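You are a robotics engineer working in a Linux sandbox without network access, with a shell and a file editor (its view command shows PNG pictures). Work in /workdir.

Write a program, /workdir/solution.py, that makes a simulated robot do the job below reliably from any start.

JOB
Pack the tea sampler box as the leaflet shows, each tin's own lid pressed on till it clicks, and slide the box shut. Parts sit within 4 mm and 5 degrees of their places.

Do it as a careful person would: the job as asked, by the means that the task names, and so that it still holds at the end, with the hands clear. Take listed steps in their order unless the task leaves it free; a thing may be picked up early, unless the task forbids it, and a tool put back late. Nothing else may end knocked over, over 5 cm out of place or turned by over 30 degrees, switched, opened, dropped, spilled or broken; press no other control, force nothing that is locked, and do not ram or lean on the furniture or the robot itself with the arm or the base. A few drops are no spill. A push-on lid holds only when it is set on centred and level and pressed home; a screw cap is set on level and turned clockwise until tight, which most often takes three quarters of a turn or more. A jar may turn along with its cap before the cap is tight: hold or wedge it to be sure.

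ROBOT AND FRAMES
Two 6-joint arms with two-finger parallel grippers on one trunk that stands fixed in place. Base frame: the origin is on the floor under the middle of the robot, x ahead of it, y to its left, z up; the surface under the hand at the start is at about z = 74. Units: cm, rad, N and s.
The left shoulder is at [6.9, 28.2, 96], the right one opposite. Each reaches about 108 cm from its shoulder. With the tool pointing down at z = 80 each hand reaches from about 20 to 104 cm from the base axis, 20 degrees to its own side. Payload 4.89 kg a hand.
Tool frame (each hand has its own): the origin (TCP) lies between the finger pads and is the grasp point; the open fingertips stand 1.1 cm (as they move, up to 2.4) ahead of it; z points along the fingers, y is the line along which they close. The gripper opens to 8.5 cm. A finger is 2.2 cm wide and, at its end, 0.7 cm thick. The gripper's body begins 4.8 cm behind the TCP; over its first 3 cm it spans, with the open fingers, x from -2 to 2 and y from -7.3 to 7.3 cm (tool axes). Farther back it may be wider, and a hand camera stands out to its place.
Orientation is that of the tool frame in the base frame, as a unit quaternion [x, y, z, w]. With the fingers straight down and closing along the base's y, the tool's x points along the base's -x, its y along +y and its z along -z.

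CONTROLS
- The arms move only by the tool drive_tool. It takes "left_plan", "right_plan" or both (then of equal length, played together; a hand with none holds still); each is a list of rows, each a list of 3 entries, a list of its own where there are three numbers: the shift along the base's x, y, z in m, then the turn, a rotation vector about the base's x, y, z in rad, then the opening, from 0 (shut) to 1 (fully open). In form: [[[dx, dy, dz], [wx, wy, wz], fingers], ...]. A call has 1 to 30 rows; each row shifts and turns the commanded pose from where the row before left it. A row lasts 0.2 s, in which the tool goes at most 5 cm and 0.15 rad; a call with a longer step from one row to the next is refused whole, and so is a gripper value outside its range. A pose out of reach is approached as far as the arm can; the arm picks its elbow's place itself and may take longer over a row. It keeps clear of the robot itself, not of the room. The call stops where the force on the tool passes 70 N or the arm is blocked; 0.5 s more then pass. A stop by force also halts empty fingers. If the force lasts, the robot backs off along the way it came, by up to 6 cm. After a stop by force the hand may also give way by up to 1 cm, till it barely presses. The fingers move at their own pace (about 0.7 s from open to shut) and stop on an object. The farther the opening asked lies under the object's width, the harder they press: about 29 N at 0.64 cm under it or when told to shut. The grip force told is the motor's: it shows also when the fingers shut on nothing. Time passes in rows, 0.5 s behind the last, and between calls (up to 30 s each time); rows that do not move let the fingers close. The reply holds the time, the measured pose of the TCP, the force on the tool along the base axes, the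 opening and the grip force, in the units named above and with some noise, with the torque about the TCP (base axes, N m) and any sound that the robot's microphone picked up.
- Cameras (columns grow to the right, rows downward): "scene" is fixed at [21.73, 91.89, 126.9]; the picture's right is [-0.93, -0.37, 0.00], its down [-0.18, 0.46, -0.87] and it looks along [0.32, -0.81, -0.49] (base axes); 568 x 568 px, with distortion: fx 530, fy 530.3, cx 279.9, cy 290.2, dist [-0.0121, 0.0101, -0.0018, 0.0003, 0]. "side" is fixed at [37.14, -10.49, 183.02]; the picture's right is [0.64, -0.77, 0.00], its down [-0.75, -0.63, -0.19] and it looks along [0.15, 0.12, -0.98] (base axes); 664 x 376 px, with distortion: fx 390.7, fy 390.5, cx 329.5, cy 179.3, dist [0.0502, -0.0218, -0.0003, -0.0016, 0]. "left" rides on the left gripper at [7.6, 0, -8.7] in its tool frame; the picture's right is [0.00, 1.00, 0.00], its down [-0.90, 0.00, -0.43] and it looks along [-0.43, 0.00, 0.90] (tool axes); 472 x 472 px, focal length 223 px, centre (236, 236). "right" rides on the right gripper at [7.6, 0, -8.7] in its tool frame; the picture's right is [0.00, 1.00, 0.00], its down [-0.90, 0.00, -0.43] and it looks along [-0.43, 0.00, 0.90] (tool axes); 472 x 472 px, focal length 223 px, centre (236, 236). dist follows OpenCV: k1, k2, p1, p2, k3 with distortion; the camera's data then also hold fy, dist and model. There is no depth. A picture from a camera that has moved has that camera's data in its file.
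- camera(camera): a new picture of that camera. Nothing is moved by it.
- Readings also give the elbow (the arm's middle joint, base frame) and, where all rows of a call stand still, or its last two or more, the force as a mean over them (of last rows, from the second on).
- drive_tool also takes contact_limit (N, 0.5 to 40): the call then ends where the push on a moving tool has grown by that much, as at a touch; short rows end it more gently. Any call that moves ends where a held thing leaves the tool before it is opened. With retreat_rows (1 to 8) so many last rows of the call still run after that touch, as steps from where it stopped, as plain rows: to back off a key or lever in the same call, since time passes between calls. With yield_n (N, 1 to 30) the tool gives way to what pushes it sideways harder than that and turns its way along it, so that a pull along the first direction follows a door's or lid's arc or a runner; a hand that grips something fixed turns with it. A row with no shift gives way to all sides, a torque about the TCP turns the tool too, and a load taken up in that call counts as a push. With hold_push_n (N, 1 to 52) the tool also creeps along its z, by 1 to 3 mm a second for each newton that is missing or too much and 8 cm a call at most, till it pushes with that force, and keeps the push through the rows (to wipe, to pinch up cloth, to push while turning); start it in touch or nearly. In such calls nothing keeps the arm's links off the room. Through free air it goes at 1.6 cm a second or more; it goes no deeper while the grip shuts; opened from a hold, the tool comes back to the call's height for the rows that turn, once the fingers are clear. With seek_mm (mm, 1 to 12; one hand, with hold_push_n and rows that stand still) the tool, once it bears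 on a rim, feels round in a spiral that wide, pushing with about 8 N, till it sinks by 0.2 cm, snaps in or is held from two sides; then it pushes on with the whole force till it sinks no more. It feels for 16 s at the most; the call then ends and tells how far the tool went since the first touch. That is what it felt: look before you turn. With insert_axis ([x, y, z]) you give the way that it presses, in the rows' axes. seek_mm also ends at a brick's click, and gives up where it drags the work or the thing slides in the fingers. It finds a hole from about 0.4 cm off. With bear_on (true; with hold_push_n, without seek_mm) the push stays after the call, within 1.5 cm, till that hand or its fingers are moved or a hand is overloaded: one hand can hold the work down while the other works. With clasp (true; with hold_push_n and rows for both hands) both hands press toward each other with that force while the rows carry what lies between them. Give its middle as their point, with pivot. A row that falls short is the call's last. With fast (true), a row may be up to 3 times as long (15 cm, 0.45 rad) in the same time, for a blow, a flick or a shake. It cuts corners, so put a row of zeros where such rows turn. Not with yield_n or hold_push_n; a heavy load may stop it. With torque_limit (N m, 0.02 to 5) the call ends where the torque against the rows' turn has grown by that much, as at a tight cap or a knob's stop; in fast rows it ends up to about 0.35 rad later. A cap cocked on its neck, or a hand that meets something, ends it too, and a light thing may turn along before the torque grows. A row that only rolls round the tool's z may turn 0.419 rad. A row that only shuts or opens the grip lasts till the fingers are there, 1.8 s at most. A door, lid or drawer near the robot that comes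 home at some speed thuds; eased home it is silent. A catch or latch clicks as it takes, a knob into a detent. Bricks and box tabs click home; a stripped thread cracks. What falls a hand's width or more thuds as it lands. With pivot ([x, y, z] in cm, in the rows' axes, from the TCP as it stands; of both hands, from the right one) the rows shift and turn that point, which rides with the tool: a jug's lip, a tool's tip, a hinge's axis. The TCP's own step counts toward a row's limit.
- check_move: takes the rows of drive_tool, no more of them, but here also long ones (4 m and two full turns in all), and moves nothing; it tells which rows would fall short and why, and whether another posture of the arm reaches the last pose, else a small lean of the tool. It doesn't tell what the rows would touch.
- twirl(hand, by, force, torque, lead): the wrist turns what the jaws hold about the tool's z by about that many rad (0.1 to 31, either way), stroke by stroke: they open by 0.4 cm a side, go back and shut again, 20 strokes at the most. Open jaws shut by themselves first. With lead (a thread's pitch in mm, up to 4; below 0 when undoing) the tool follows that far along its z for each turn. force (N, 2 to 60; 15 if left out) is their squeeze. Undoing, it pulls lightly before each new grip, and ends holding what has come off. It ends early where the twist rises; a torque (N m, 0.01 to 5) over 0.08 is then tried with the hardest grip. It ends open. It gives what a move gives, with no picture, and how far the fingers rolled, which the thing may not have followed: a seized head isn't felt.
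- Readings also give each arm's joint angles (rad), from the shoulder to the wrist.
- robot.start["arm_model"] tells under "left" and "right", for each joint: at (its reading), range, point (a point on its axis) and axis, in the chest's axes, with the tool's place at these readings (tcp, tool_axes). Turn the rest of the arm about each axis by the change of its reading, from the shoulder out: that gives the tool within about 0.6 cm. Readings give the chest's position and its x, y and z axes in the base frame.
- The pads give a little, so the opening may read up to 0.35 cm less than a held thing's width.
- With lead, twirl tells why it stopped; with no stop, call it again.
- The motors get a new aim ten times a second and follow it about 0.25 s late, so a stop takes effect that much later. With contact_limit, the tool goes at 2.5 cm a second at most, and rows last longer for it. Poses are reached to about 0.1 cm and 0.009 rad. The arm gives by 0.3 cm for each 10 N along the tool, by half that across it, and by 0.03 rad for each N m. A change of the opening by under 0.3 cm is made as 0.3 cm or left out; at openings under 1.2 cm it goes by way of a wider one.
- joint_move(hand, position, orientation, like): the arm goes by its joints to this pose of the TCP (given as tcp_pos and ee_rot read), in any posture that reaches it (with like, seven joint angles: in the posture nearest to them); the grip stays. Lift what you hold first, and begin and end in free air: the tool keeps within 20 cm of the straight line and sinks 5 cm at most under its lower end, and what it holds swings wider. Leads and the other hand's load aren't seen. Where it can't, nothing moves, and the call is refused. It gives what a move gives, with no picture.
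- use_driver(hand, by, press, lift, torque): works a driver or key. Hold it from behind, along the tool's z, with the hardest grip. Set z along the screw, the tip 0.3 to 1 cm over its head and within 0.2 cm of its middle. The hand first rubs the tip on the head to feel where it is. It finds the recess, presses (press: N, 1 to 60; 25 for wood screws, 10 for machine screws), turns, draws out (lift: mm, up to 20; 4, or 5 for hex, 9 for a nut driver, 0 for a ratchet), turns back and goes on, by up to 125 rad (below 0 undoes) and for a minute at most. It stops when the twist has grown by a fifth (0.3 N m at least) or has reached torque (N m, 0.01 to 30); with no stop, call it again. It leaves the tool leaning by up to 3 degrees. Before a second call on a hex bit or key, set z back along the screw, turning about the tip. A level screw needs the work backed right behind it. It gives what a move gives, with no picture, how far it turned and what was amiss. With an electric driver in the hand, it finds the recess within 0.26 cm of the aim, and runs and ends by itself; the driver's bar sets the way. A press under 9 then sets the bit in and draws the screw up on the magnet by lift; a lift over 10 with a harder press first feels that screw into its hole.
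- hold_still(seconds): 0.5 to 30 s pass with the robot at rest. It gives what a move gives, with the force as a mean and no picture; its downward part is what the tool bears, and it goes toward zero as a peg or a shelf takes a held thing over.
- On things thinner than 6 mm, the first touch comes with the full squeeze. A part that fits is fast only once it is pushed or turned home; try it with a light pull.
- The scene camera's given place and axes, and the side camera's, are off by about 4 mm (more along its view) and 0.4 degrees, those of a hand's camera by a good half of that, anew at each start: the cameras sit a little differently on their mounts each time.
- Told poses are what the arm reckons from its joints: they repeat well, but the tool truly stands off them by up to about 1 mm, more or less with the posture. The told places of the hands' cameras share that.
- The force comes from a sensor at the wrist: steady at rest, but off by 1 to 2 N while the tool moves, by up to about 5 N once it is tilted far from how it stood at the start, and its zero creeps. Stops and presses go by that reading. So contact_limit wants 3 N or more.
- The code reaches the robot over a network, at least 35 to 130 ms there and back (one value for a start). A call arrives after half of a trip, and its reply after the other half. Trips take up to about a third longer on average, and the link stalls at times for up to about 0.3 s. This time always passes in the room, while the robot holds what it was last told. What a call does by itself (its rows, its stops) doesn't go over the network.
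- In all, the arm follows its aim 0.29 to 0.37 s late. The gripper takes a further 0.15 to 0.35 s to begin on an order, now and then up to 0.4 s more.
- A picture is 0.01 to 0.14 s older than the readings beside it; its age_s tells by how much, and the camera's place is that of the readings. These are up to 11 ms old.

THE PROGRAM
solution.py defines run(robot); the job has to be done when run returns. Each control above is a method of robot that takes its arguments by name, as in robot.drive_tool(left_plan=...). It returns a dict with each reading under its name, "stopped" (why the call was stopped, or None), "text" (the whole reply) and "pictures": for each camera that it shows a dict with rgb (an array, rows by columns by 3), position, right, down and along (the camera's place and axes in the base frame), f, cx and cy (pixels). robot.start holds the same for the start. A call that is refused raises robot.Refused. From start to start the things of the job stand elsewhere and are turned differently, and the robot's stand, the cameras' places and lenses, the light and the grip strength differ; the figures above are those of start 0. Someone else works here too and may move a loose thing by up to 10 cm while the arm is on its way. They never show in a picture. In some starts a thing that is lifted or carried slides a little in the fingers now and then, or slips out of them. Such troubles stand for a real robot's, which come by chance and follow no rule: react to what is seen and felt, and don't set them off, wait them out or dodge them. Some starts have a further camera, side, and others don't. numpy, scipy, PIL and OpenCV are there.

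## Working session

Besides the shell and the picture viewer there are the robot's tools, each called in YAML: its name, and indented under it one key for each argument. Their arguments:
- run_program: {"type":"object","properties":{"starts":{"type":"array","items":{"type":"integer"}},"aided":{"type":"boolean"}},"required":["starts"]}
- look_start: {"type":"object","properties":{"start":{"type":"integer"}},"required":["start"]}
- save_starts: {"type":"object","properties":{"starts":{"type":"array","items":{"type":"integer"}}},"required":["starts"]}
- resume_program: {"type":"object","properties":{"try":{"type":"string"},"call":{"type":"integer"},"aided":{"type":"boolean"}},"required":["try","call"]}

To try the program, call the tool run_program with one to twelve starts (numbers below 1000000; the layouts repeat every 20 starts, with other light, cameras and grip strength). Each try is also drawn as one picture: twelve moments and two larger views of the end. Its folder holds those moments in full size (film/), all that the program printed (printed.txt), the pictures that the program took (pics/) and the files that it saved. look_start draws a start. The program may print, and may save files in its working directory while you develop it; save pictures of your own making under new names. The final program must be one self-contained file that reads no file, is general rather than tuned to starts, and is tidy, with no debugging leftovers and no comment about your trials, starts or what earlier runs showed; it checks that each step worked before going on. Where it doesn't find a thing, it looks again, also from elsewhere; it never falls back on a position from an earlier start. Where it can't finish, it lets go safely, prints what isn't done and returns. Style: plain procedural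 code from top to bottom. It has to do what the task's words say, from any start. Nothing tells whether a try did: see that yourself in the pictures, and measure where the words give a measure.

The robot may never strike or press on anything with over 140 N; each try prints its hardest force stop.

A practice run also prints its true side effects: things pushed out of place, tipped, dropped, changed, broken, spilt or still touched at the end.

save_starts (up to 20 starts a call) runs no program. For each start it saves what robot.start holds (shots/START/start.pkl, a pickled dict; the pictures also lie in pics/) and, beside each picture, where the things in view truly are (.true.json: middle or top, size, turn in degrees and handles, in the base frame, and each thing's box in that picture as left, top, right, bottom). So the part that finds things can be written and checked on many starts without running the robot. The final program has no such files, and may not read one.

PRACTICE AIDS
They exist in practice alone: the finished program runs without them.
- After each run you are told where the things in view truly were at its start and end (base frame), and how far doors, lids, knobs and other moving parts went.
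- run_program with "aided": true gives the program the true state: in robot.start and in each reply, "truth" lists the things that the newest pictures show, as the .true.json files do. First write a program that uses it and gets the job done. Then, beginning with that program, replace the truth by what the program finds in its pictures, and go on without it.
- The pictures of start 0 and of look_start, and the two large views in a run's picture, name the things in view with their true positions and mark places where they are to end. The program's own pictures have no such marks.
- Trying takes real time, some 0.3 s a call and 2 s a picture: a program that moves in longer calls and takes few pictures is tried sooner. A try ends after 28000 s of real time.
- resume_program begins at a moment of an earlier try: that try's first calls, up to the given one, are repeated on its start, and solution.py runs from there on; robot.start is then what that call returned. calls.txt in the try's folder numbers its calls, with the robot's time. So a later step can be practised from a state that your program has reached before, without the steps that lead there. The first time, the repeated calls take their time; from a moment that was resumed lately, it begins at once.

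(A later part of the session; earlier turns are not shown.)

```bash
cd /workdir; grep -c "TEST DROP" runs/025_*/log.txt | tr '\n' ' '; echo; F='grep -vE "survey|refind_box|measure_grip|  box \[|pinches 0"'; for s in 86 88; do echo == $s; awk '/TEST DROP/{f=1} f' runs/025_start$s/log.txt | eval $F | cut -c1-150 | head -32; done
```

```text
runs/025_start80/log.txt:0 runs/025_start82/log.txt:0 runs/025_start83/log.txt:0 runs/025_start84/log.txt:2 runs/025_start85/log.txt:1 runs/025_start86/log.txt:1 runs/025_start88/log.txt:1 runs/025_start89/log.txt:1 
== 86
  #62 r lim None box[-1.86  0.01 12.08] F[-0.5 -0.3  0. ] w1.08 TEST DROP: the held thing left the tool thud
  #62 TROUBLE in put_in: the long divider slipped out of the fingers
#62 t=99 relocate ['long divider']
  #66 TRUE long divider (1.45 -3.00 z0.8 t90 y2)
  #113 found 19s 0.71 base[74.18  4.95 74.86] box[-0.15 -3.01  0.87] tilt 90 yaw -89
  pinches 49 1s best 0.17 w3.6
  pinches 45 1s best 0.14 w3.6
#113 t=166 fetch_askew ['long divider']
  handover 1s ease -0.27 w3.6 pinch at [-4.62 -1.77  1.8 ] z [ 0.34  0.94 -0.  ] meet [ 49.82 -14.73  83.33]
  #119 TROUBLE in fetch_askew: the left hand cannot reach its goal
#119 t=189 relocate ['long divider']
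  #171 found 11s 0.73 base[74.16  4.95 74.84] box[-0.15 -3.01  0.86] tilt 90 yaw -89
  pinches 47 0s best 0.17 w3.6
  pinches 43 0s best 0.14 w3.6
#171 t=255 fetch_askew ['long divider']
  handover 0s ease -0.28 w3.6 pinch at [-4.62 -1.77  1.8 ] z [ 0.34  0.94 -0.  ] meet [ 49.82 -14.73  83.33]
  #177 TROUBLE in fetch_askew: the left hand cannot reach its goal
#177 t=275 relocate ['long divider']
  #229 found 15s 0.72 base[74.17  4.94 74.86] box[-0.15 -3.01  0.87] tilt 90 yaw -89
  pinches 49 0s best 0.17 w3.6
  pinches 45 0s best 0.14 w3.6
#229 t=340 fetch_askew ['long divider']
  handover 0s ease -0.27 w3.6 pinch at [-4.62 -1.77  1.8 ] z [0.34 0.94 0.  ] meet [ 49.82 -14.73  83.33]
  #235 TROUBLE in fetch_askew: the left hand cannot reach its goal
#235 t=362 relocate ['long divider']
  #287 found 12s 0.73 base[74.16  4.95 74.86] box[-0.15 -3.02  0.87] tilt 90 yaw -89
  pinches 45 0s best 0.16 w3.6
  pinches 41 0s best 0.13 w3.6
#287 t=426 fetch_askew ['long divider']
  handover 0s ease -0.28 w3.6 pinch at [-4.62 -1.77  1.8 ] z [0.34 0.94 0.  ] meet [ 49.82 -14.73  83.33]
  #293 TROUBLE in fetch_askew: the left hand cannot reach its goal
#293 t=447 relocate ['long divider']
== 88
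  #85 r lim None box[-6.23  1.89 12.14] F[-0.7  0.5  0.1] w1.08 TEST DROP: the held thing left the tool 
  #85 TROUBLE in put_in: the first short divider slipped out of the fingers
#85 t=135 relocate ['first short divider']
  #135 found 16s 0.60 base[ 54.59 -24.47  74.22] box[-15.1    2.74   0.2 ] tilt 90 yaw 171
  pinches 2 0s best -0.30 w3.6
  pinches 2 0s best -0.29 w3.6
#135 t=198 fetch_askew ['first short divider']
  handover 0s None
  #137 r lim 6.0 box[-15.31   4.07   7.46] F[-0.8  0.4 -0.2] w4.63 row 4 (right hand): TOUCH 
  #138 TROUBLE in fetch_askew: the fingers missed the first short divider
#138 t=218 relocate ['first short divider']
  #188 found 8s 0.81 base[ 54.59 -24.48  74.22] box[-15.13   2.71   0.2 ] tilt 90 yaw 171
  pinches 4 0s best -0.30 w3.6
  pinches 4 0s best -1.79 w3.6
#188 t=282 fetch_askew ['first short divider']
  handover 0s ease -1.79 w3.6 pinch at [2.9  2.15 1.8 ] z [ 0. -1. -0.] meet [48.   16.73 83.35]
  #190 r lim 6.0 box[-15.53   5.23   7.42] F[-0.3  0.4 -0.2] w5.12 row 4 (right hand): TOUCH 
  #191 TROUBLE in fetch_askew: the fingers missed the first short divider
#191 t=298 relocate ['first short divider']
  #241 found 12s 0.79 base[ 54.58 -24.49  74.2 ] box[-15.17   2.67   0.18] tilt 90 yaw -9
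  pinches 4 0s best -0.29 w3.6
  pinches 4 0s best -3.28 w3.6
#241 t=360 fetch_askew ['first short divider']
  handover 0s ease -0.36 w3.6 pinch at [-2.9  -2.15  1.8 ] z [-0.  1.  0.] meet [47.82 19.27 83.37]
  #244 l lim 6.0 box[-15.51   5.55   4.42] F[-0.9 -0.2  4.9] w4.15  
  #247 l lim 5.0 box[-15.61   5.51   4.32] F[0.  0.  1.4] w4.15 row 3 (left hand): TOUCH 
  #248 TROUBLE in fetch_askew: the fingers missed the first short divider
#248 t=388 relocate ['first short divider']
  #298 found 9s 0.80 base[ 54.59 -24.48  74.23] box[-15.16   2.68   0.2 ] tilt 90 yaw -9
  pinches 4 0s best -0.79 w3.6
  pinches 4 0s best -3.28 w3.6
#298 t=453 fetch_askew ['first short divider']
```

```bash
cd /workdir; ls; wc -l src/*.py; cat build.sh; cat src/a_head.py src/b_geom.py
```

```text
__pycache__
ba.py
build.sh
dev
geo.py
lib0.py
m1.py
m2.py
m3.py
m4.py
m5.py
m6.py
mont.py
par.sh
pics
runs
shots
solution.py
src
src_v1
start0
summ.py
t1.py
t10.py
t11.py
t12.py
t13.py
t14.py
t15.py
t16.py
t17.py
t18.py
t19.py
t2.py
t20.py
t21.py
t22.py
t23.py
t24.py
t25.py
t26.py
t27.py
t28.py
t29.py
t3.py
t30.py
t31.py
t32.py
t4.py
t5.py
t6.py
t7.py
t8.py
t9.py
t_cal.py
t_cal2.py
v
   55 src/a_head.py
  304 src/b_geom.py
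  242 src/c_arm.py
  160 src/d_vision.py
  404 src/e_search.py
  221 src/f_grip.py
  250 src/g_steps.py
   75 src/h_run.py
 1711 total
#!/bin/bash
# build.sh [dev [state.pkl|- 'python lines']]   ('-': the lines are appended at top level)
cd /workdir; cat src/*.py > solution.py
if [ "$1" = dev ]; then cat dev/trace.py >> solution.py; fi
if [ "$2" = - ]; then echo "$3" >> solution.py
elif [ -n "$2" ]; then python3 - "$2" "$3" >> solution.py <<'PY'
import sys,base64,zlib,re,textwrap
b=base64.b64encode(zlib.compress(open(sys.argv[1],'rb').read())).decode()
print(f"def resumed(robot):\n    job = restore(robot, '{b}', {re.findall(r'state_([0-9]+)',sys.argv[1])[0]})\n"+textwrap.indent(sys.argv[2],'    '))
PY
fi
python3 -m py_compile solution.py
"""Packs the tea sampler box in the leaflet's order: dividers, tins, their lids ("caps"), scoop, sliding lid.

Lengths are in cm, angles in degrees, poses are 4 x 4 matrices. Everything is located by matching the parts' edges
in the pictures of the hand cameras. Each part is measured again in the fingers and checked once it is in the box.
"""
from functools import cache
from itertools import cycle, product
from operator import itemgetter
from types import SimpleNamespace

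import cv2
import numpy as np
from scipy.ndimage import gaussian_filter, maximum_filter
from scipy.optimize import linear_sum_assignment
from scipy.spatial import ConvexHull
from scipy.spatial.transform import Rotation

HANDS = ("left", "right")
SIDE, OTHER = {"left": 1, "right": -1}, {"left": "right", "right": "left"}
SHOULDER, ARM_OFFSET, ARM_LENGTH, WRIST_OFFSET, WRIST_LENGTH = (6.0, 42.0, 96.0), 13.4, 81.7, 10.0, 24.2
LEAST_SPAN, LEAST_RADIUS, FULL_OPENING = 16.0, 21.0, 8.53
MOUNT_SPREAD = [0.3, 0.3, 0.4, 0.004, 0.004, 0.004]
WORK_AREA = (24, 100, -54, 64)

# The box's frame lies on the table under its middle; x points to the end where the lid slides in.
FLOOR, LEDGE, RIM, BOX_END = 0.6, 5.2, 6.2, 11.7
LONG_SEAT, SHORT_SEATS, SCOOP_SEAT, LID_SEAT = -1.7, (-5.3, 0.5, 6.3), 9.2, 0.2
CELLS = {"rooibos": (-8.2, 2.9), "blue pea": (-8.2, -2.9), "mint": (-2.4, 2.9), "fennel": (-2.4, -2.9),
         "hibiscus": (3.4, 2.9), "cacao": (3.4, -2.9)}
DIVIDER_HEIGHT, LONG_HALF, SHORT_HALF, LID_HALF = 3.6, 9.15, 5.55, 11.5
TIN_HEIGHT, CAP_HEIGHT, CAP_SEAT = 3.9, 1.2, 3.63
CLEAR_HEIGHT = RIM + 1.4

# How far a packed part may be from its seat: sideways, in height, in tilt and in yaw.
TOLERANCES = {"long": (0.3, 0.3, 4, 3), "short": (0.3, 0.3, 4, 3), "tin": (0.22, 0.3, 4, 180), "cap": (0.4, 0.65, 12, 180),
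              "scoop": (0.3, 0.3, 5, 3.5), "lid": (0.25, 0.3, 3, 3)}

# How much the fingers open to let go of a part in the box, and the room they want round them, if need be less and less.
RELEASES = {"long": 1.2, "short": 1.2, "tin": 0.45, "cap": 0.36, "scoop": 0.52, "lid": 0.45}
CLEARANCES = (0.02, -0.15, -0.35)

# Colours as log(red / green) and log(blue / green), with the table as grey. A tin is known by its tea.
COLOURS = {"rooibos tin": (0.48, -0.21), "blue pea tin": (-0.03, 0.12), "mint tin": (-0.09, -0.34),
           "fennel tin": (0.03, -0.34), "hibiscus tin": (0.42, 0.13), "cacao tin": (0.21, -0.09),
           "rooibos cap": (0.55, -0.92), "blue pea cap": (-0.5, 0.54), "mint cap": (-0.48, -0.4),
           "fennel cap": (0.14, -1.27), "hibiscus cap": (0.95, -0.05), "cacao cap": (0.33, -0.24)}
LIGHT_WOOD, DARK_WOOD = (0.24, -0.35), (0.22, -0.13)
DIVIDERS = ("long divider", "first short divider", "second short divider", "third short divider")
ORDER = (*DIVIDERS, *COLOURS, "scoop", "sliding lid")


class Trouble(Exception):
    """A step that did not work."""


# ---------------------------------------------------------------- geometry

def frame(x=0.0, y=0.0, z=0.0, yaw=0.0, pitch=0.0, roll=0.0):
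    pose = np.eye(4)
    pose[:3, :3] = Rotation.from_euler("ZYX", [yaw, pitch, roll], degrees=True).as_matrix()
    pose[:3, 3] = x, y, z
    return pose


def nudge(step):
    """The pose for a shift and a rotation vector (rad)."""
    pose = np.eye(4)
    pose[:3, :3] = cv2.Rodrigues(np.asarray(step[3:6], float))[0]
    pose[:3, 3] = step[:3]
    return pose


def inverse(pose):
    return np.linalg.inv(pose)


def apply(pose, points):
    return np.asarray(points, float) @ pose[:3, :3].T + pose[:3, 3]


def raised(pose, height):
    return frame(z=height) @ pose


def wrap(angle):
    return (angle + 180.0) % 360.0 - 180.0


def yaw_of(pose):
    return np.degrees(np.arctan2(pose[1, 0], pose[0, 0]))


def tilt_of(pose):
    return np.degrees(np.arccos(np.clip(pose[2, 2], -1, 1)))


def unit(vectors):
    return vectors / (np.linalg.norm(vectors, axis=-1, keepdims=True) + 1e-9)


def twist(a, b):
    """The shift and the rotation vector from pose a to pose b, along a's axes."""
    step = inverse(a) @ b
    return np.r_[step[:3, 3], Rotation.from_matrix(step[:3, :3]).as_rotvec()]


def apart(a, b):
    return np.linalg.norm(a[:2, 3] - b[:2, 3])


DOWN = frame(pitch=180.0)


def tool_at(x, y, z, yaw=0.0):
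    """The tool pointing down; its camera looks towards yaw."""
    return frame(x, y, z, yaw) @ DOWN


def heading(tool):
    """The tool's yaw, as it would be if it were swung straight back to point down."""
    _, _, z, w = Rotation.from_matrix((tool @ DOWN)[:3, :3]).as_quat()
    return wrap(2 * np.degrees(np.arctan2(z, w)))


def backed(tool, distance):
    return tool @ frame(z=-distance)


def tip_length(width):
    """How far the fingertips stand ahead of the TCP at this opening."""
    return float(np.interp(width, [0.0, 1.5, 3.0, 4.85, 6.5, FULL_OPENING], [2.40, 2.43, 2.36, 2.14, 1.77, 1.1]))


# ---------------------------------------------------------------- shapes: edges to look for, blocks that they fill

ANY_STEP, DARK_ON_LEFT, THIN_LINE = 0, 1, 2


def line(a, b, count):
    """Edges are rows of a point, a direction and how the edge looks."""
    a, b = np.array(a, float), np.array(b, float)
    points = a + np.outer((np.arange(count) + 0.5) / count, b - a)
    return np.hstack([points, np.tile([*unit(b - a), ANY_STEP], (count, 1))])


def circle(radius, z, count, x=0.0, y=0.0, look=ANY_STEP):
    cos, sin = np.cos(np.arange(count) * 2 * np.pi / count), np.sin(np.arange(count) * 2 * np.pi / count)
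    return np.stack(np.broadcast_arrays(x + radius * cos, y + radius * sin, z, -sin, cos, 0.0, look), 1)


def mirrored(*edges):
    """The edges and their mirror images in y."""
    edges = np.vstack(edges)
    return np.vstack([edges, edges * [1, -1, 1, 1, -1, 1, 1]])


def rectangle(x0, x1, half, z, cut=0.2):
    side = [(x0, half - cut), (x0 + cut, half), (x1 - cut, half), (x1, half - cut)]
    corners = side + [(x, -y) for x, y in side[::-1]]
    return np.vstack([line((*a, z), (*b, z), max(1, int(2 * np.hypot(b[0] - a[0], b[1] - a[1]))))
                      for a, b in zip(corners, corners[1:] + corners[:1])])


def shape(edges, blocks, outline=False):
    """Blocks are rows of x0, x1, y0, y1, z0, z1. With outline, only steps against what lies behind the thing count."""
    return SimpleNamespace(edges=np.vstack(edges), blocks=np.array(blocks, float), outline=outline)


def corners_of(thing):
    return thing.blocks[:, list(product((0, 1), (2, 3), (4, 5)))].reshape(-1, 3)


def boxed(thing):
    """The same shape with one block around all of it."""
    return shape([thing.edges], [np.c_[corners_of(thing).min(0), corners_of(thing).max(0)].ravel()])


def box_shape(spots):
    edges = [mirrored(line((-11.5, 6.38, RIM), (11.5, 6.38, RIM), 44), line((-11.1, 5.6, RIM), (10.7, 5.6, RIM), 30),
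                      line((11.68, 6.38, 0.5), (11.68, 6.38, 6), 8), line((-11.68, 6.38, 0.5), (-11.68, 6.38, 6), 8),
                      line((11.68, 6.1, RIM), (11.68, 6.3, RIM), 6)),
             line((-11.68, -6.2, RIM), (-11.68, 6.2, RIM), 30), line((-11.3, -5.4, RIM), (-11.3, 5.4, RIM), 12),
             line((11.68, -5.8, 5.18), (11.68, 5.8, 5.18), 30), line((10.9, -5.4, 5.18), (10.9, 5.4, 5.18), 18)]
    edges += [circle(2.1, 0.67, 28, *CELLS[name]) for name in spots]
    blocks = [(-11.7, 11.7, 5.6, 6.4, 0, RIM), (-11.7, 11.7, -6.4, -5.6, 0, RIM), (10.9, 11.7, -6.4, 6.4, 0, LEDGE),
              (-11.7, -10.9, -6.4, 6.4, 0, LEDGE), (-11.7, -11.3, -6.4, 6.4, 0, RIM), (-11.7, 11.7, -6.4, 6.4, 0, FLOOR)]
    return shape(edges, blocks)


def divider_shape(half, slots=()):
    """A standing divider as seen from above. The frame lies at the middle of the lower edge."""
    top = DIVIDER_HEIGHT
    ends = [-half] + [slot + side for slot in slots for side in (-0.25, 0.25)] + [half]
    edges = [line((x, -0.13, top), (x, 0.13, top), 4) for x in ends]
    edges += [line((x, -0.13, 0), (x, 0.13, 0), 2) for x in (-half, half)]
    edges += [mirrored(line((a + 0.1, 0.2, top), (b - 0.1, 0.2, top), int(2 * (b - a))))
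              for a, b in zip(ends[::2], ends[1::2])]
    edges += [mirrored(line((x, 0.2, 0.3), (x, 0.2, top - 0.3), 5)) for x in (-half, half)]
    return shape(edges, [(-half, half, -0.2, 0.2, 0, top)])


def board_shape(half, slots, open_side):
    """A divider as seen from any side; its slots open at the height open_side."""
    top = DIVIDER_HEIGHT
    edges = [line((-half, 0.2, z), (half, 0.2, z), int(3 * half)) for z in (0, top)]
    edges += [line((x, 0.2, 0.2), (x, 0.2, top - 0.2), 8) for x in (-half, half)]
    edges += [line((slot + side, 0.2, top / 2), (slot + side, 0.2, open_side), 6) for slot in slots for side in (-0.25, 0.25)]
    return shape([mirrored(*edges)], [(-half, half, -0.2, 0.2, 0, top)])


def rack_place(name):
    """Where a divider stands in the rack, whose frame lies on the table under the long one."""
    return frame(0, -4.0 * DIVIDERS.index(name), FLOOR)


def rack_shape(names):
    """The rack with the named dividers in it."""
    edges = [rectangle(-5.0, 5.0, 7.75, FLOOR)[::2] - [0, 6, 0, 0, 0, 0, 0]]
    edges += [line((x, -13.7, 1.75), (x, 1.7, 1.75), 12) for x in (-4.5, -3.0, 3.0, 4.5)]
    blocks = [(-5, 5, -13.75, 1.75, 0, FLOOR), (3, 4.5, -13.75, 1.75, 0, 1.75), (-4.5, -3, -13.75, 1.75, 0, 1.75)]
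    for name in names:
        divider, shift = LONG if name == DIVIDERS[0] else SHORT, rack_place(name)[:3, 3]
        edges.append(divider.edges + [*shift, 0, 0, 0, 0])
        blocks.append(divider.blocks[0] + shift.repeat(2))
    return shape(edges, blocks)


def round_blocks(radius, low, high):
    return [(-x, x, -y, y, low, high) for x, y in circle(radius, 0, 32)[1:8, :2]]


def marks(radius, z, painted):
    """A ring of points that are painted (1) or not (-1)."""
    return np.c_[circle(radius, z, 12)[:, :3], np.full(12, painted)]


def patch(xs, ys, zs):
    """A grid of points that show the part's colour."""
    return np.array(list(product(xs, ys, zs, [1])), float)


def gripper_blocks(width):
    """What the gripper hides from its own camera."""
    inner, outer, tip = width / 2 - 0.25, width / 2 + 1.5, tip_length(width)
    return np.array([(-1.25, 1.25, inner, outer, -4, tip + 0.1), (-1.25, 1.25, -outer, -inner, -4, tip + 0.1),
                     (-2.0, 2.0, inner - 1, 8, -9, tip - 3.6), (-2.0, 2.0, -8, 1 - inner, -9, tip - 3.6),
                     (-4.0, 2.6, -8, 8, -9, -4.6)])


@cache
def hand_shape(width):
    """Points along the outside of the fingers, the gripper's body, its camera and the wrist, and their blocks."""
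    y, tip = width / 2, tip_length(width)
    finger = [(1.1, y, tip), (1.1, y + 0.65, tip), (1.1, y + 0.65, tip - 3.7), (1.1, y, tip - 3.7), (1.1, y, tip)]
    back = [(0.73, y + 1.3, tip - 0.65), (0.73, y + 1.3, tip - 3), (1.8, y + 2.2, tip - 4.4), (2.0, 7.3, -4.8),
            (2.0, 7.3, -7.8), (4.0, 4.0, -14.0), (6.0, 6.0, -24.0)]
    ways = [*zip(finger, finger[1:]), *zip(back, back[1:]), ((11.0, 3, -9.0), (7.0, 3, -6.5))]
    ways += [((x, y, z), (0, y, z)) for x, y, z in (finger[0], finger[1], back[0], (2.0, 2.0, -4.8), (11.0, 0, -9.0))]
    edges = mirrored(*[line(a, b, 6) for a, b in ways], *[line(a, np.add(a, 1e-3), 1) for a, _ in ways])
    edges = np.vstack([edges, (edges * [-1, 1, 1, -1, 1, 1, 1])[edges[:, 0] < 6.5]])
    blocks = [(-1.1, 1.1, y, y + 1.3, -4.8, tip), (-1.8, 1.8, 0, y + 2.4, -4.8, tip - 3.7), (-2, 2, 0, 7.3, -7.8, -4.8),
              (-4.5, 4.5, 0, 4.5, -24, -7.8), (2, 11, 0, 3, -12, -6.5)]
    return shape([edges], blocks + [(x0, x1, -y1, -y0, z0, z1) for x0, x1, y0, y1, z0, z1 in blocks])


LONG_SLOTS = [seat - LONG_SEAT for seat in SHORT_SEATS]
EMPTY_BOX, FILLED_BOX = box_shape([name for name in CELLS if name != "cacao"]), box_shape([])
LONG, SHORT = divider_shape(LONG_HALF, LONG_SLOTS), divider_shape(SHORT_HALF)
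LONG_BOARD, SHORT_BOARD = board_shape(LONG_HALF, LONG_SLOTS, DIVIDER_HEIGHT), board_shape(SHORT_HALF, [0], 0)
RACK = rack_shape([])
TIN = shape([circle(1.93, TIN_HEIGHT, 40, look=DARK_ON_LEFT)], round_blocks(2.3, 0, 3.05) + round_blocks(2.1, 3.0, 3.85))
WHOLE_TIN = shape([TIN.edges] + [circle(2.3, z, 28) for z in (0.1, 0.8, 2.1, 3.05)] + [circle(2.12, 3.85, 28)], TIN.blocks)
CAP = shape([circle(2.42, 1.12, 40), circle(2.42, 0, 40), circle(2.0, CAP_HEIGHT, 40, look=THIN_LINE)],
            round_blocks(2.42, 0, 1.12), outline=True)
WHOLE_CAP = shape([CAP.edges, circle(2.2, 0, 40)], CAP.blocks)
PAINT = {"tin": np.vstack([marks(1.5, 0, 1), marks(2.3, 0.45, 1), marks(2.3, 1.45, -1), marks(2.3, 2.6, 1),
                           marks(2.15, 3.5, -1), marks(1.1, 3.85, 1)]),
         "cap": np.vstack([marks(1.6, 0, 1), marks(1.6, CAP_HEIGHT, 1), marks(2.42, 0.6, 1)]),
         "long": patch(np.linspace(-8.2, 8.2, 9), (-0.2, 0.2), (0.9, 2.7)),
         "short": patch(np.linspace(-4.7, 4.7, 8), (-0.2, 0.2), (0.9, 2.7)),
         "scoop": np.vstack([patch((-4, -2.4, -0.8), (-0.68, 0.68), [0.9]), patch((-4, -2.4, -0.8), [0], (0.4, 1.35)),
                             patch((1.2, 2.5, 3.9), (-1.3, 1.3), [1.0]), patch((1.2, 2.5, 3.9), [0], (0.0, 1.8))]),
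         "lid": np.vstack([patch((7, 9), (-4, 0, 4), (0, 0.4)), patch((-9, -3, 3), (-5.45, 5.45), (0, 0.4))])}
SCOOP = shape([rectangle(0.3, 4.8, 1.3, 1.8, 0.6), rectangle(0.7, 4.55, 1.0, 1.8, 0.4),
               mirrored(line((-4.6, 0.68, 1.35), (0.1, 0.68, 1.35), 10), line((-4.6, 0.68, 0.4), (0.1, 0.68, 0.4), 10)),
               line((-4.75, -0.5, 1.35), (-4.75, 0.5, 1.35), 3), line((-4.75, -0.5, 0.4), (-4.75, 0.5, 0.4), 3)],
              [(-4.75, 0.3, -0.68, 0.68, 0.4, 1.35), (0.6, 4.5, 1.0, 1.3, 0, 1.8), (0.6, 4.5, -1.3, -1.0, 0, 1.8),
               (0.6, 4.5, -1.3, 1.3, 0, 0.35)])
WHOLE_SCOOP = shape([rectangle(0.3, 4.8, 1.3, 1.7, 0.6), rectangle(0.35, 4.75, 1.25, 0.3, 0.6),
                     rectangle(0.7, 4.55, 1.0, 1.8, 0.4) * [1, 1, 1, -1, -1, -1, 0] + [0, 0, 0, 0, 0, 0, DARK_ON_LEFT],
                     *[rectangle(-4.75, 0.3, 0.68, z) for z in (0.4, 1.35)]],
                    [SCOOP.blocks[0], (0.6, 4.5, -1.25, 1.25, 0.3, 1.7), (0.35, 4.75, -0.7, 0.7, 0.3, 1.7)], outline=True)
SLIDER = shape([rectangle(-11.5, 11.5, 5.9, z) for z in (0.0, 0.4)] + [rectangle(-10.4, 6.0, 5.0, z) for z in (0.0, 0.4)]
               + [rectangle(10.2, 11.5, 5.3, 1.75)],
               [(-11.5, 11.5, 5.0, 5.9, 0, 0.4), (-11.5, 11.5, -5.9, -5.0, 0, 0.4), (-11.5, -10.4, -5.9, 5.9, 0, 0.4),
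                (6.0, 11.5, -5.9, 5.9, 0, 0.4), (10.2, 11.5, -5.3, 5.3, 0, 1.75)], outline=True)
LEAFLET = shape([line((0.2, -20.8, 0.25), (0.2, 20.8, 0.25), 60), mirrored(line((0, 20.9, 0.1), (11.5, 20.9, 16.4), 30))],
                [(12, 22, -20, 20, 0, 1)])
LEAFLET_ROOM = shape([LEAFLET.edges], [(0.7 * z - margin, 22, -20.9 - margin, 20.9 + margin, z, z + 1)
                                       for z, margin in enumerate(np.minimum(0.2 * np.arange(28), 0.6))])
OPEN_PADS = mirrored(line((1.1, 4.22, 0.70), (1.1, 4.80, 0.70), 5), line((0.8, 4.11, 0.69), (-0.5, 4.11, 0.69), 6),
                     line((-0.78, 4.11, 0.2), (-0.78, 4.11, -2.4), 10), line((1.1, 4.4, 0.3), (1.1, 4.4, -2.5), 8),
                     line((1.1, 4.91, 0.5), (1.1, 4.91, -0.1), 3))


# ---------------------------------------------------------------- the parts

def part_of(kind, seen, whole, middle, holds, width, seats, spins, pinches):
    """Seen and whole: its shape from above and from any side. Holds: the tool's poses in its frame from which it can be
    put in, the best first. Seats: its poses in the box. Spins: the turns that leave it alike. Pinches: further places
    to take it by, as a point, the direction in which the fingers close and the width there."""
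    return SimpleNamespace(kind=kind, seen=seen, whole=whole, middle=np.array(middle, float), holds=holds, width=width,
                           seats=seats, spins=spins, pinches=pinches)


def divider_part(name):
    z, is_long = DIVIDER_HEIGHT - 1.5 + tip_length(0.4), name == DIVIDERS[0]
    half = LONG_HALF if is_long else SHORT_HALF
    places = np.linspace(1.2 - half, half - 1.2, 9 if is_long else 7)
    pinches = [((x, 0, DIVIDER_HEIGHT / 2), (0, 0, 1), DIVIDER_HEIGHT) for x in places]
    pinches += [((x, 0, height), (0, 1, 0), 0.4) for x in (0.6 - half, *places[1::2], half - 0.6) for height in (0.6, 3.0)]
    if is_long:
        return part_of("long", LONG, LONG_BOARD, (0, 0, 1.8), [tool_at(0, 0, z, yaw) for yaw in (0, 180)], 0.4,
                       [frame(LONG_SEAT, 0, FLOOR)], [0], pinches)
    seats = [frame(SHORT_SEATS[DIVIDERS.index(name) - 1], 0, FLOOR, yaw) for yaw in (90, -90)]
    return part_of("short", SHORT, SHORT_BOARD, (0, 0, 1.8), [tool_at(-1.7, 0, z)], 0.4, seats, [0, 180], pinches)


def round_part(name):
    """Fingers reach into a corner cell only slantwise and set off towards the middle of the box."""
    (x, y), kind, spins = CELLS[name[:-4]], name[-3:], range(0, 360, 15)
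    top, depths, width, z = (TIN_HEIGHT, (0.85, 0.24), 4.35, FLOOR) if kind == "tin" else (CAP_HEIGHT, (0.72, 0.45), 4.85, CAP_SEAT)
    shift, yaws, seats = 0.0, [0], [frame(x, y, z, yaw) for yaw in (90, -90)]
    if x < SHORT_SEATS[0]:
        shift, yaws, seats = 0.75, [0, 180], [frame(x, y, z, -47 * np.sign(y))]
    holds = [tool_at(shift, 0, top - depth + tip_length(width), yaw) for depth in depths for yaw in yaws]
    across = circle(1, 0, 24)[:12, :3]
    if kind == "tin":
        pinches = [((0, 0, height), way, 4.6) for way in across for height in (0.1, 0.6, 1.5, 2.5)]
        pinches += [((1.7 * a, 1.7 * b, TIN_HEIGHT / 2), (0, 0, 1), TIN_HEIGHT) for a, b, _ in circle(1, 0, 12)[:, :3]]
        return part_of(kind, TIN, WHOLE_TIN, (0, 0, 1.55), holds, width, seats, spins, pinches)
    pinches = [((0, 0, 0.6), way, width) for way in across]
    pinches += [((1.9 * a, 1.9 * b, 0.6), (0, 0, 1), CAP_HEIGHT) for a, b, _ in circle(1, 0, 12)[:, :3]]
    return part_of(kind, CAP, WHOLE_CAP, (0, 0, 0.6), holds, width, seats, spins, pinches)


PARTS = {name: divider_part(name) for name in DIVIDERS} | {name: round_part(name) for name in COLOURS}
PARTS["scoop"] = part_of("scoop", SCOOP, WHOLE_SCOOP, (0, 0, 0.9),
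                         [tool_at(2.55, -1.15, 1.0 + tip_length(0.3), yaw) for yaw in (0, 180)], 0.35,
                         [frame(SCOOP_SEAT, 0, FLOOR, -90)], [0],
                         [((x, 0, 0.85), way, width) for x in (-3.8, -2.4, -1.2) for way, width in (((0, 1, 0), 1.45), ((0, 0, 1), 1.2))]
                         + [((2.55, 0, 0.9), (0, 1, 0), 2.6), ((2.55, 0, 0.9), (0, 0, 1), 1.8)])
PARTS["sliding lid"] = part_of("lid", SLIDER, SLIDER, (0, 0, 0.2),
                               [tool_at(10.85, 0, 0.55 + tip_length(1.3), yaw) for yaw in (90, -90)], 1.35,
                               [frame(LID_SEAT, 0, LEDGE)], [0],
                               [((10.85, y, 1.2), (1, 0, 0), 1.35) for y in (-4, 0, 4)]
                               + [((x, y, 0.2), (0, 0, 1), 0.4) for x in (-10.9, 0, 8) for y in (-5.3, 5.3)])
```

```bash
cd /workdir; cat src/c_arm.py
```

```text
# ---------------------------------------------------------------- moving

def tool_pose(job, hand):
    pose = frame(*job.now[hand + "_tcp_pos"])
    pose[:3, :3] = Rotation.from_quat(job.now[hand + "_ee_rot"]).as_matrix()
    return pose


def opening(job, hand):
    return job.now[hand + "_gripper_width"]


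def posture(hand, tool):
    """The angle of the arm's last joint, which turns 175 degrees either way, and its leeway between too far and too near."""
    wrist = backed(tool, WRIST_LENGTH)[:3, 3] - np.multiply(SHOULDER, (1, SIDE[hand], 1))
    azimuth = np.arctan2(wrist[1], wrist[0]) + SIDE[hand] * np.arcsin(min(1.0, ARM_OFFSET / np.hypot(*wrist[:2])))
    normal = np.array([-np.sin(azimuth), np.cos(azimuth), 0])
    ahead = unit(np.cross(tool[:3, 2], normal))
    span = np.linalg.norm(np.cross(wrist - WRIST_OFFSET * ahead, normal))
    other = wrist[:2] + (0, SIDE[hand] * (2 * SHOULDER[1] - 6))
    near = min(span - LEAST_SPAN, np.hypot(*wrist[:2]) - LEAST_RADIUS, np.hypot(*other) - LEAST_RADIUS - 7)
    return np.degrees(np.arctan2(-ahead @ tool[:3, 1], -ahead @ tool[:3, 0])), min(ARM_LENGTH - span, 4 * near)


def wrist_angle(hand, tool):
    return posture(hand, tool)[0]


def within_reach(hand, tool):
    angle, spare = posture(hand, tool)
    return abs(angle) < 171.5 and spare > 1.5


def way(hand, a, b, shares):
    """Poses on the straight way from a to b, turning the way round that the wrist can."""
    yaw, turn = heading(a), wrap(heading(b) - heading(a))
    turn += 360.0 * round((wrist_angle(hand, b) - wrist_angle(hand, a) - turn) / 360.0)
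    first, last = (np.r_[pose[:3, 3], difference(tool_at(0, 0, 0, heading(pose)), pose)[1]] for pose in (a, b))
    return [nudge(first + share * (last - first)) @ tool_at(0, 0, 0, yaw + share * turn) for share in shares]


def difference(a, b):
    """The shift (cm) and the turn (rad) from pose a to pose b, along the base's axes."""
    return b[:3, 3] - a[:3, 3], Rotation.from_matrix(b[:3, :3] @ a[:3, :3].T).as_rotvec()


def stretch(hand, a, b, step):
    """Poses, one a row, from a to b; long ways begin and end slowly."""
    poses = way(hand, a, b, np.linspace(0, 1, 9))
    turn = 8 * max(np.linalg.norm(turn) for _, turn in map(difference, poses, poses[1:]))
    count = max(1, int(np.ceil(max(np.linalg.norm(b[:3, 3] - a[:3, 3]) / step, turn / 0.14))))
    speeds = [0.5] + [1.0] * (count - 1) + [0.5] if count > 2 and step > 1 else [1.0] * count
    return way(hand, a, b, np.cumsum(speeds) / sum(speeds))


def route(job, hand, goals, step):
    poses = [job.aim[hand]]
    for goal in goals:
        if not np.allclose(goal, poses[-1]):
            poses += stretch(hand, poses[-1], goal, step)
    return poses[1:] or poses


def play(job, hand, poses, **options):
    """Drives a hand through the poses. Returns why it stopped, or None."""
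    for first in range(0, len(poses), 30):
        chain = [job.aim[hand]] + poses[first:first + 30]
        rows = [[(shift / 100).tolist(), turn.tolist(), job.fingers[hand] / FULL_OPENING]
                for shift, turn in map(difference, chain, chain[1:])]
        job.now = job.robot.drive_tool(**{hand + "_plan": rows}, **options)
        stopped = job.now["stopped"]
        job.clicked |= "snap" in str(job.now.get("heard"))
        job.aim[hand] = halted_aim(chain, tool_pose(job, hand)) if stopped else chain[-1]
        grip = job.grips[hand]
        if grip and ("left the tool" in str(stopped) or opening(job, hand) < max(grip.width - 0.5, 0.4 * grip.width)):
            job.aim[hand] = tool_pose(job, hand)
            job.grips[hand], job.loose[grip.name] = None, job.aim[hand] @ grip.pose
            raise Trouble(f"the {grip.name} slipped out of the fingers")
        if "left the tool" in str(stopped):
            ahead = first + int(np.argmin([np.linalg.norm(twist(job.aim[hand], pose)) for pose in chain[1:]]))
            return play(job, hand, route(job, hand, [poses[ahead]], 1.5) + poses[ahead + 1:], **options)
        if stopped:
            return stopped
    return None


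def halted_aim(poses, reached):
    """Where on its rows the commanded pose was left by a stop."""
    fine = [a @ nudge(share * twist(a, b)) for a, b in zip(poses, poses[1:]) for share in np.linspace(0, 1, 21)]
    gaps = [np.linalg.norm(np.concatenate(difference(pose, reached)) * [1, 1, 1, 5, 5, 5]) for pose in fine]
    return fine[int(np.argmin(gaps))] if min(gaps) < 0.3 else reached


def move(job, hand, *goals, step=4.0):
    """Through free air; the hand has to arrive."""
    for _ in range(3):
        stopped = play(job, hand, route(job, hand, goals, step))
        if stopped:
            raise Trouble(f"the {hand} hand was stopped: {stopped}")
        shift, turn = difference(tool_pose(job, hand), goals[-1])
        if np.linalg.norm(shift) < 0.3 and np.linalg.norm(turn) < 0.02:
            return
        rest(job, hand)
        job.aim[hand], goals = tool_pose(job, hand), goals[-1:]
    raise Trouble(f"the {hand} hand cannot reach its goal")


def rest(job, hand):
    play(job, hand, [job.aim[hand]])


def settle(job, hand, goal, within=0.04):
    """Ends a move in free air by taking out what the joints' dead band leaves."""
    move(job, hand, goal, step=2.0)
    for _ in range(4):
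        shift = goal[:3, 3] - tool_pose(job, hand)[:3, 3]
        if np.linalg.norm(shift[:2]) < within:
            break
        play(job, hand, [frame(*(0.6 * shift)) @ job.aim[hand]])
        job.aim[hand] = frame(*(-0.3 * shift)) @ job.aim[hand]


def feel(job, hand, *goals, limit=4.0, step=0.4):
    """Moves gently until it touches something. Returns how far it then is from the last goal, else zero."""
    if play(job, hand, route(job, hand, goals, step), contact_limit=limit):
        return float(np.linalg.norm(tool_pose(job, hand)[:3, 3] - goals[-1][:3, 3]))
    return 0.0


def set_fingers(job, hand, width):
    job.fingers[hand] = float(np.clip(width, 0.0, FULL_OPENING))
    play(job, hand, [job.aim[hand]] * 3)
    return opening(job, hand)


def let_go(job, hand, more=0.5):
    """Opens the fingers a little and draws back along them."""
    grip, job.grips[hand] = job.grips[hand], None
    if grip:
        job.loose[grip.name] = tool_pose(job, hand) @ grip.pose
    set_fingers(job, hand, opening(job, hand) + more)
    play(job, hand, route(job, hand, [backed(job.aim[hand], 5.0)], 1.5))


def things(job, but=None):
    """The poses and shapes of all that is known to be on the table."""
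    found = [(job.box, FILLED_BOX), (job.rack, RACK), (job.leaflet, LEAFLET_ROOM)]
    found += [(pose, PARTS[name].seen) for name, pose in job.loose.items() if name != but]
    found += [(job.box @ pose, PARTS[name].seen) for name, pose in job.packed.items() if name != but]
    return [(pose, thing) for pose, thing in found if pose is not None]


def gaps(points, others, enough=3.0):
    """Each point's distance, up to enough, from the things; below zero inside one."""
    least = np.full(len(points), enough)
    for pose, thing in others:
        low, high = thing.blocks[:, 0::2], thing.blocks[:, 1::2]
        local = (points - pose[:3, 3]) @ pose[:3, :3]
        near = ((local > low.min(0) - enough) & (local < high.max(0) + enough)).all(1)
        outside = np.maximum(low - local[near, None], local[near, None] - high)
        distances = np.linalg.norm(np.maximum(outside, 0), axis=2) + np.minimum(outside.max(2), 0)
        least[near] = np.minimum(least[near], distances.min(1))
    return least


def gap(points, others, enough=3.0):
    return gaps(points, others, enough).min()


def leaflet_gap(job, points):
    return gap(points, [] if job.leaflet is None else [(job.leaflet, LEAFLET_ROOM)])


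def inland(job, points):
    """How far points lie within the outline of all that stood on the table at first, where there is surely table."""
    return -(points[:, :2] @ job.ground[:, :2].T + job.ground[:, 2]).max(1)


def bulk(job, hand):
    """Points of the hand and of what it holds, in the tool's frame."""
    grip, points = job.grips[hand], hand_shape(job.fingers[hand]).edges[::3, :3]
    return np.vstack([points, apply(grip.pose, corners_of(PARTS[grip.name].seen))]) if grip else points


def detour(job, grip, start, end):
    """A corner for the way from start to end that keeps the carried part from passing over the box and other parts."""
    offset = apply(grip.pose, PARTS[grip.name].middle)
    first, last = apply(start, offset), apply(end, offset)
    others = np.array([pose[:2, 3] for pose in job.loose.values() if pose is not None] + [(0, 0)])

    def cost(corner):
        points = np.vstack([np.linspace(first, corner, 20), np.linspace(corner, last, 20)])
        over_parts = np.linalg.norm(points[:, None, :2] - others, axis=2).min(1) < 5.0
        over_walls = (np.abs(apply(inverse(job.box), points)[:, :2]) < (14.0, 8.7)).all(1)
        weights = 1 + 3 * over_parts + 6 * over_walls + 3 * np.maximum(0.0, 6.0 - inland(job, points))
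        blocked = leaflet_gap(job, points - (0, 0, 3)) < 3.0
        return weights[1:] @ np.linalg.norm(np.diff(points, axis=0), axis=1) + 1000 * blocked

    corners = [(first + last) / 2] + [last + point for radius in (7, 11, 16) for point in circle(radius, 0, 24)[:, :3]]
    corner = min(corners, key=cost)
    before, after = np.linalg.norm(corner - first), np.linalg.norm(last - corner)
    pose = way(grip.hand, start, end, [before / (before + after + 1e-6)])[0]
    return frame(*(corner - apply(pose, offset))[:2]) @ pose


def travel(job, hand, goal):
    """Up, across above the things on the table and clear of the leaflet, and down."""
    points, grip = bulk(job, hand), job.grips[hand]
    for height in job.table[hand] + (CLEAR_HEIGHT if grip else CLEAR_HEIGHT + 3) + np.arange(0, 24, 3):
        start, end = (raised(pose, max(0.0, height - apply(pose, points)[:, 2].min())) for pose in (job.aim[hand], goal))
        goals = [start, detour(job, grip, start, end), end] if grip else [start, end]
        swept = np.vstack([apply(pose, points) for a, b in zip(goals, goals[1:]) for pose in way(hand, a, b, np.linspace(0, 1, 9))])
        sag = max(0.0, height - 0.3 - swept[:, 2].min())
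        if leaflet_gap(job, swept + (0, 0, sag)) > 1.3:
            break
    move(job, hand, *[raised(pose, sag) for pose in goals], goal, step=3.0 if grip else 4.5)


def park(job, hand, busy=np.eye(4)):
    """Takes a hand out of the way; further ahead if the other one will be busy near its usual place."""
    usual, further = (tool_at(x, SIDE[hand] * y, job.table[hand] + 32.0) for x, y in ((36, 48), (70, 54)))
    goal = usual if apart(usual, busy) > 30 else further
    if apart(job.aim[hand], goal) > 1:
        travel(job, hand, goal)


def take_on(job, hand, place):
    """Gives the work at a place to this hand."""
    park(job, OTHER[hand], place)
    job.worker = hand
    return hand


def hand_cost(job, hand, place):
    """Favours the hand on that side of the table and the one that is at work already."""
    return max(0.0, -SIDE[hand] * place[1, 3] - 6) / 12 + 0.4 * (hand != job.worker)


def hand_for(job, place):
    return take_on(job, "left" if place[1, 3] > 0 else "right", place)
```

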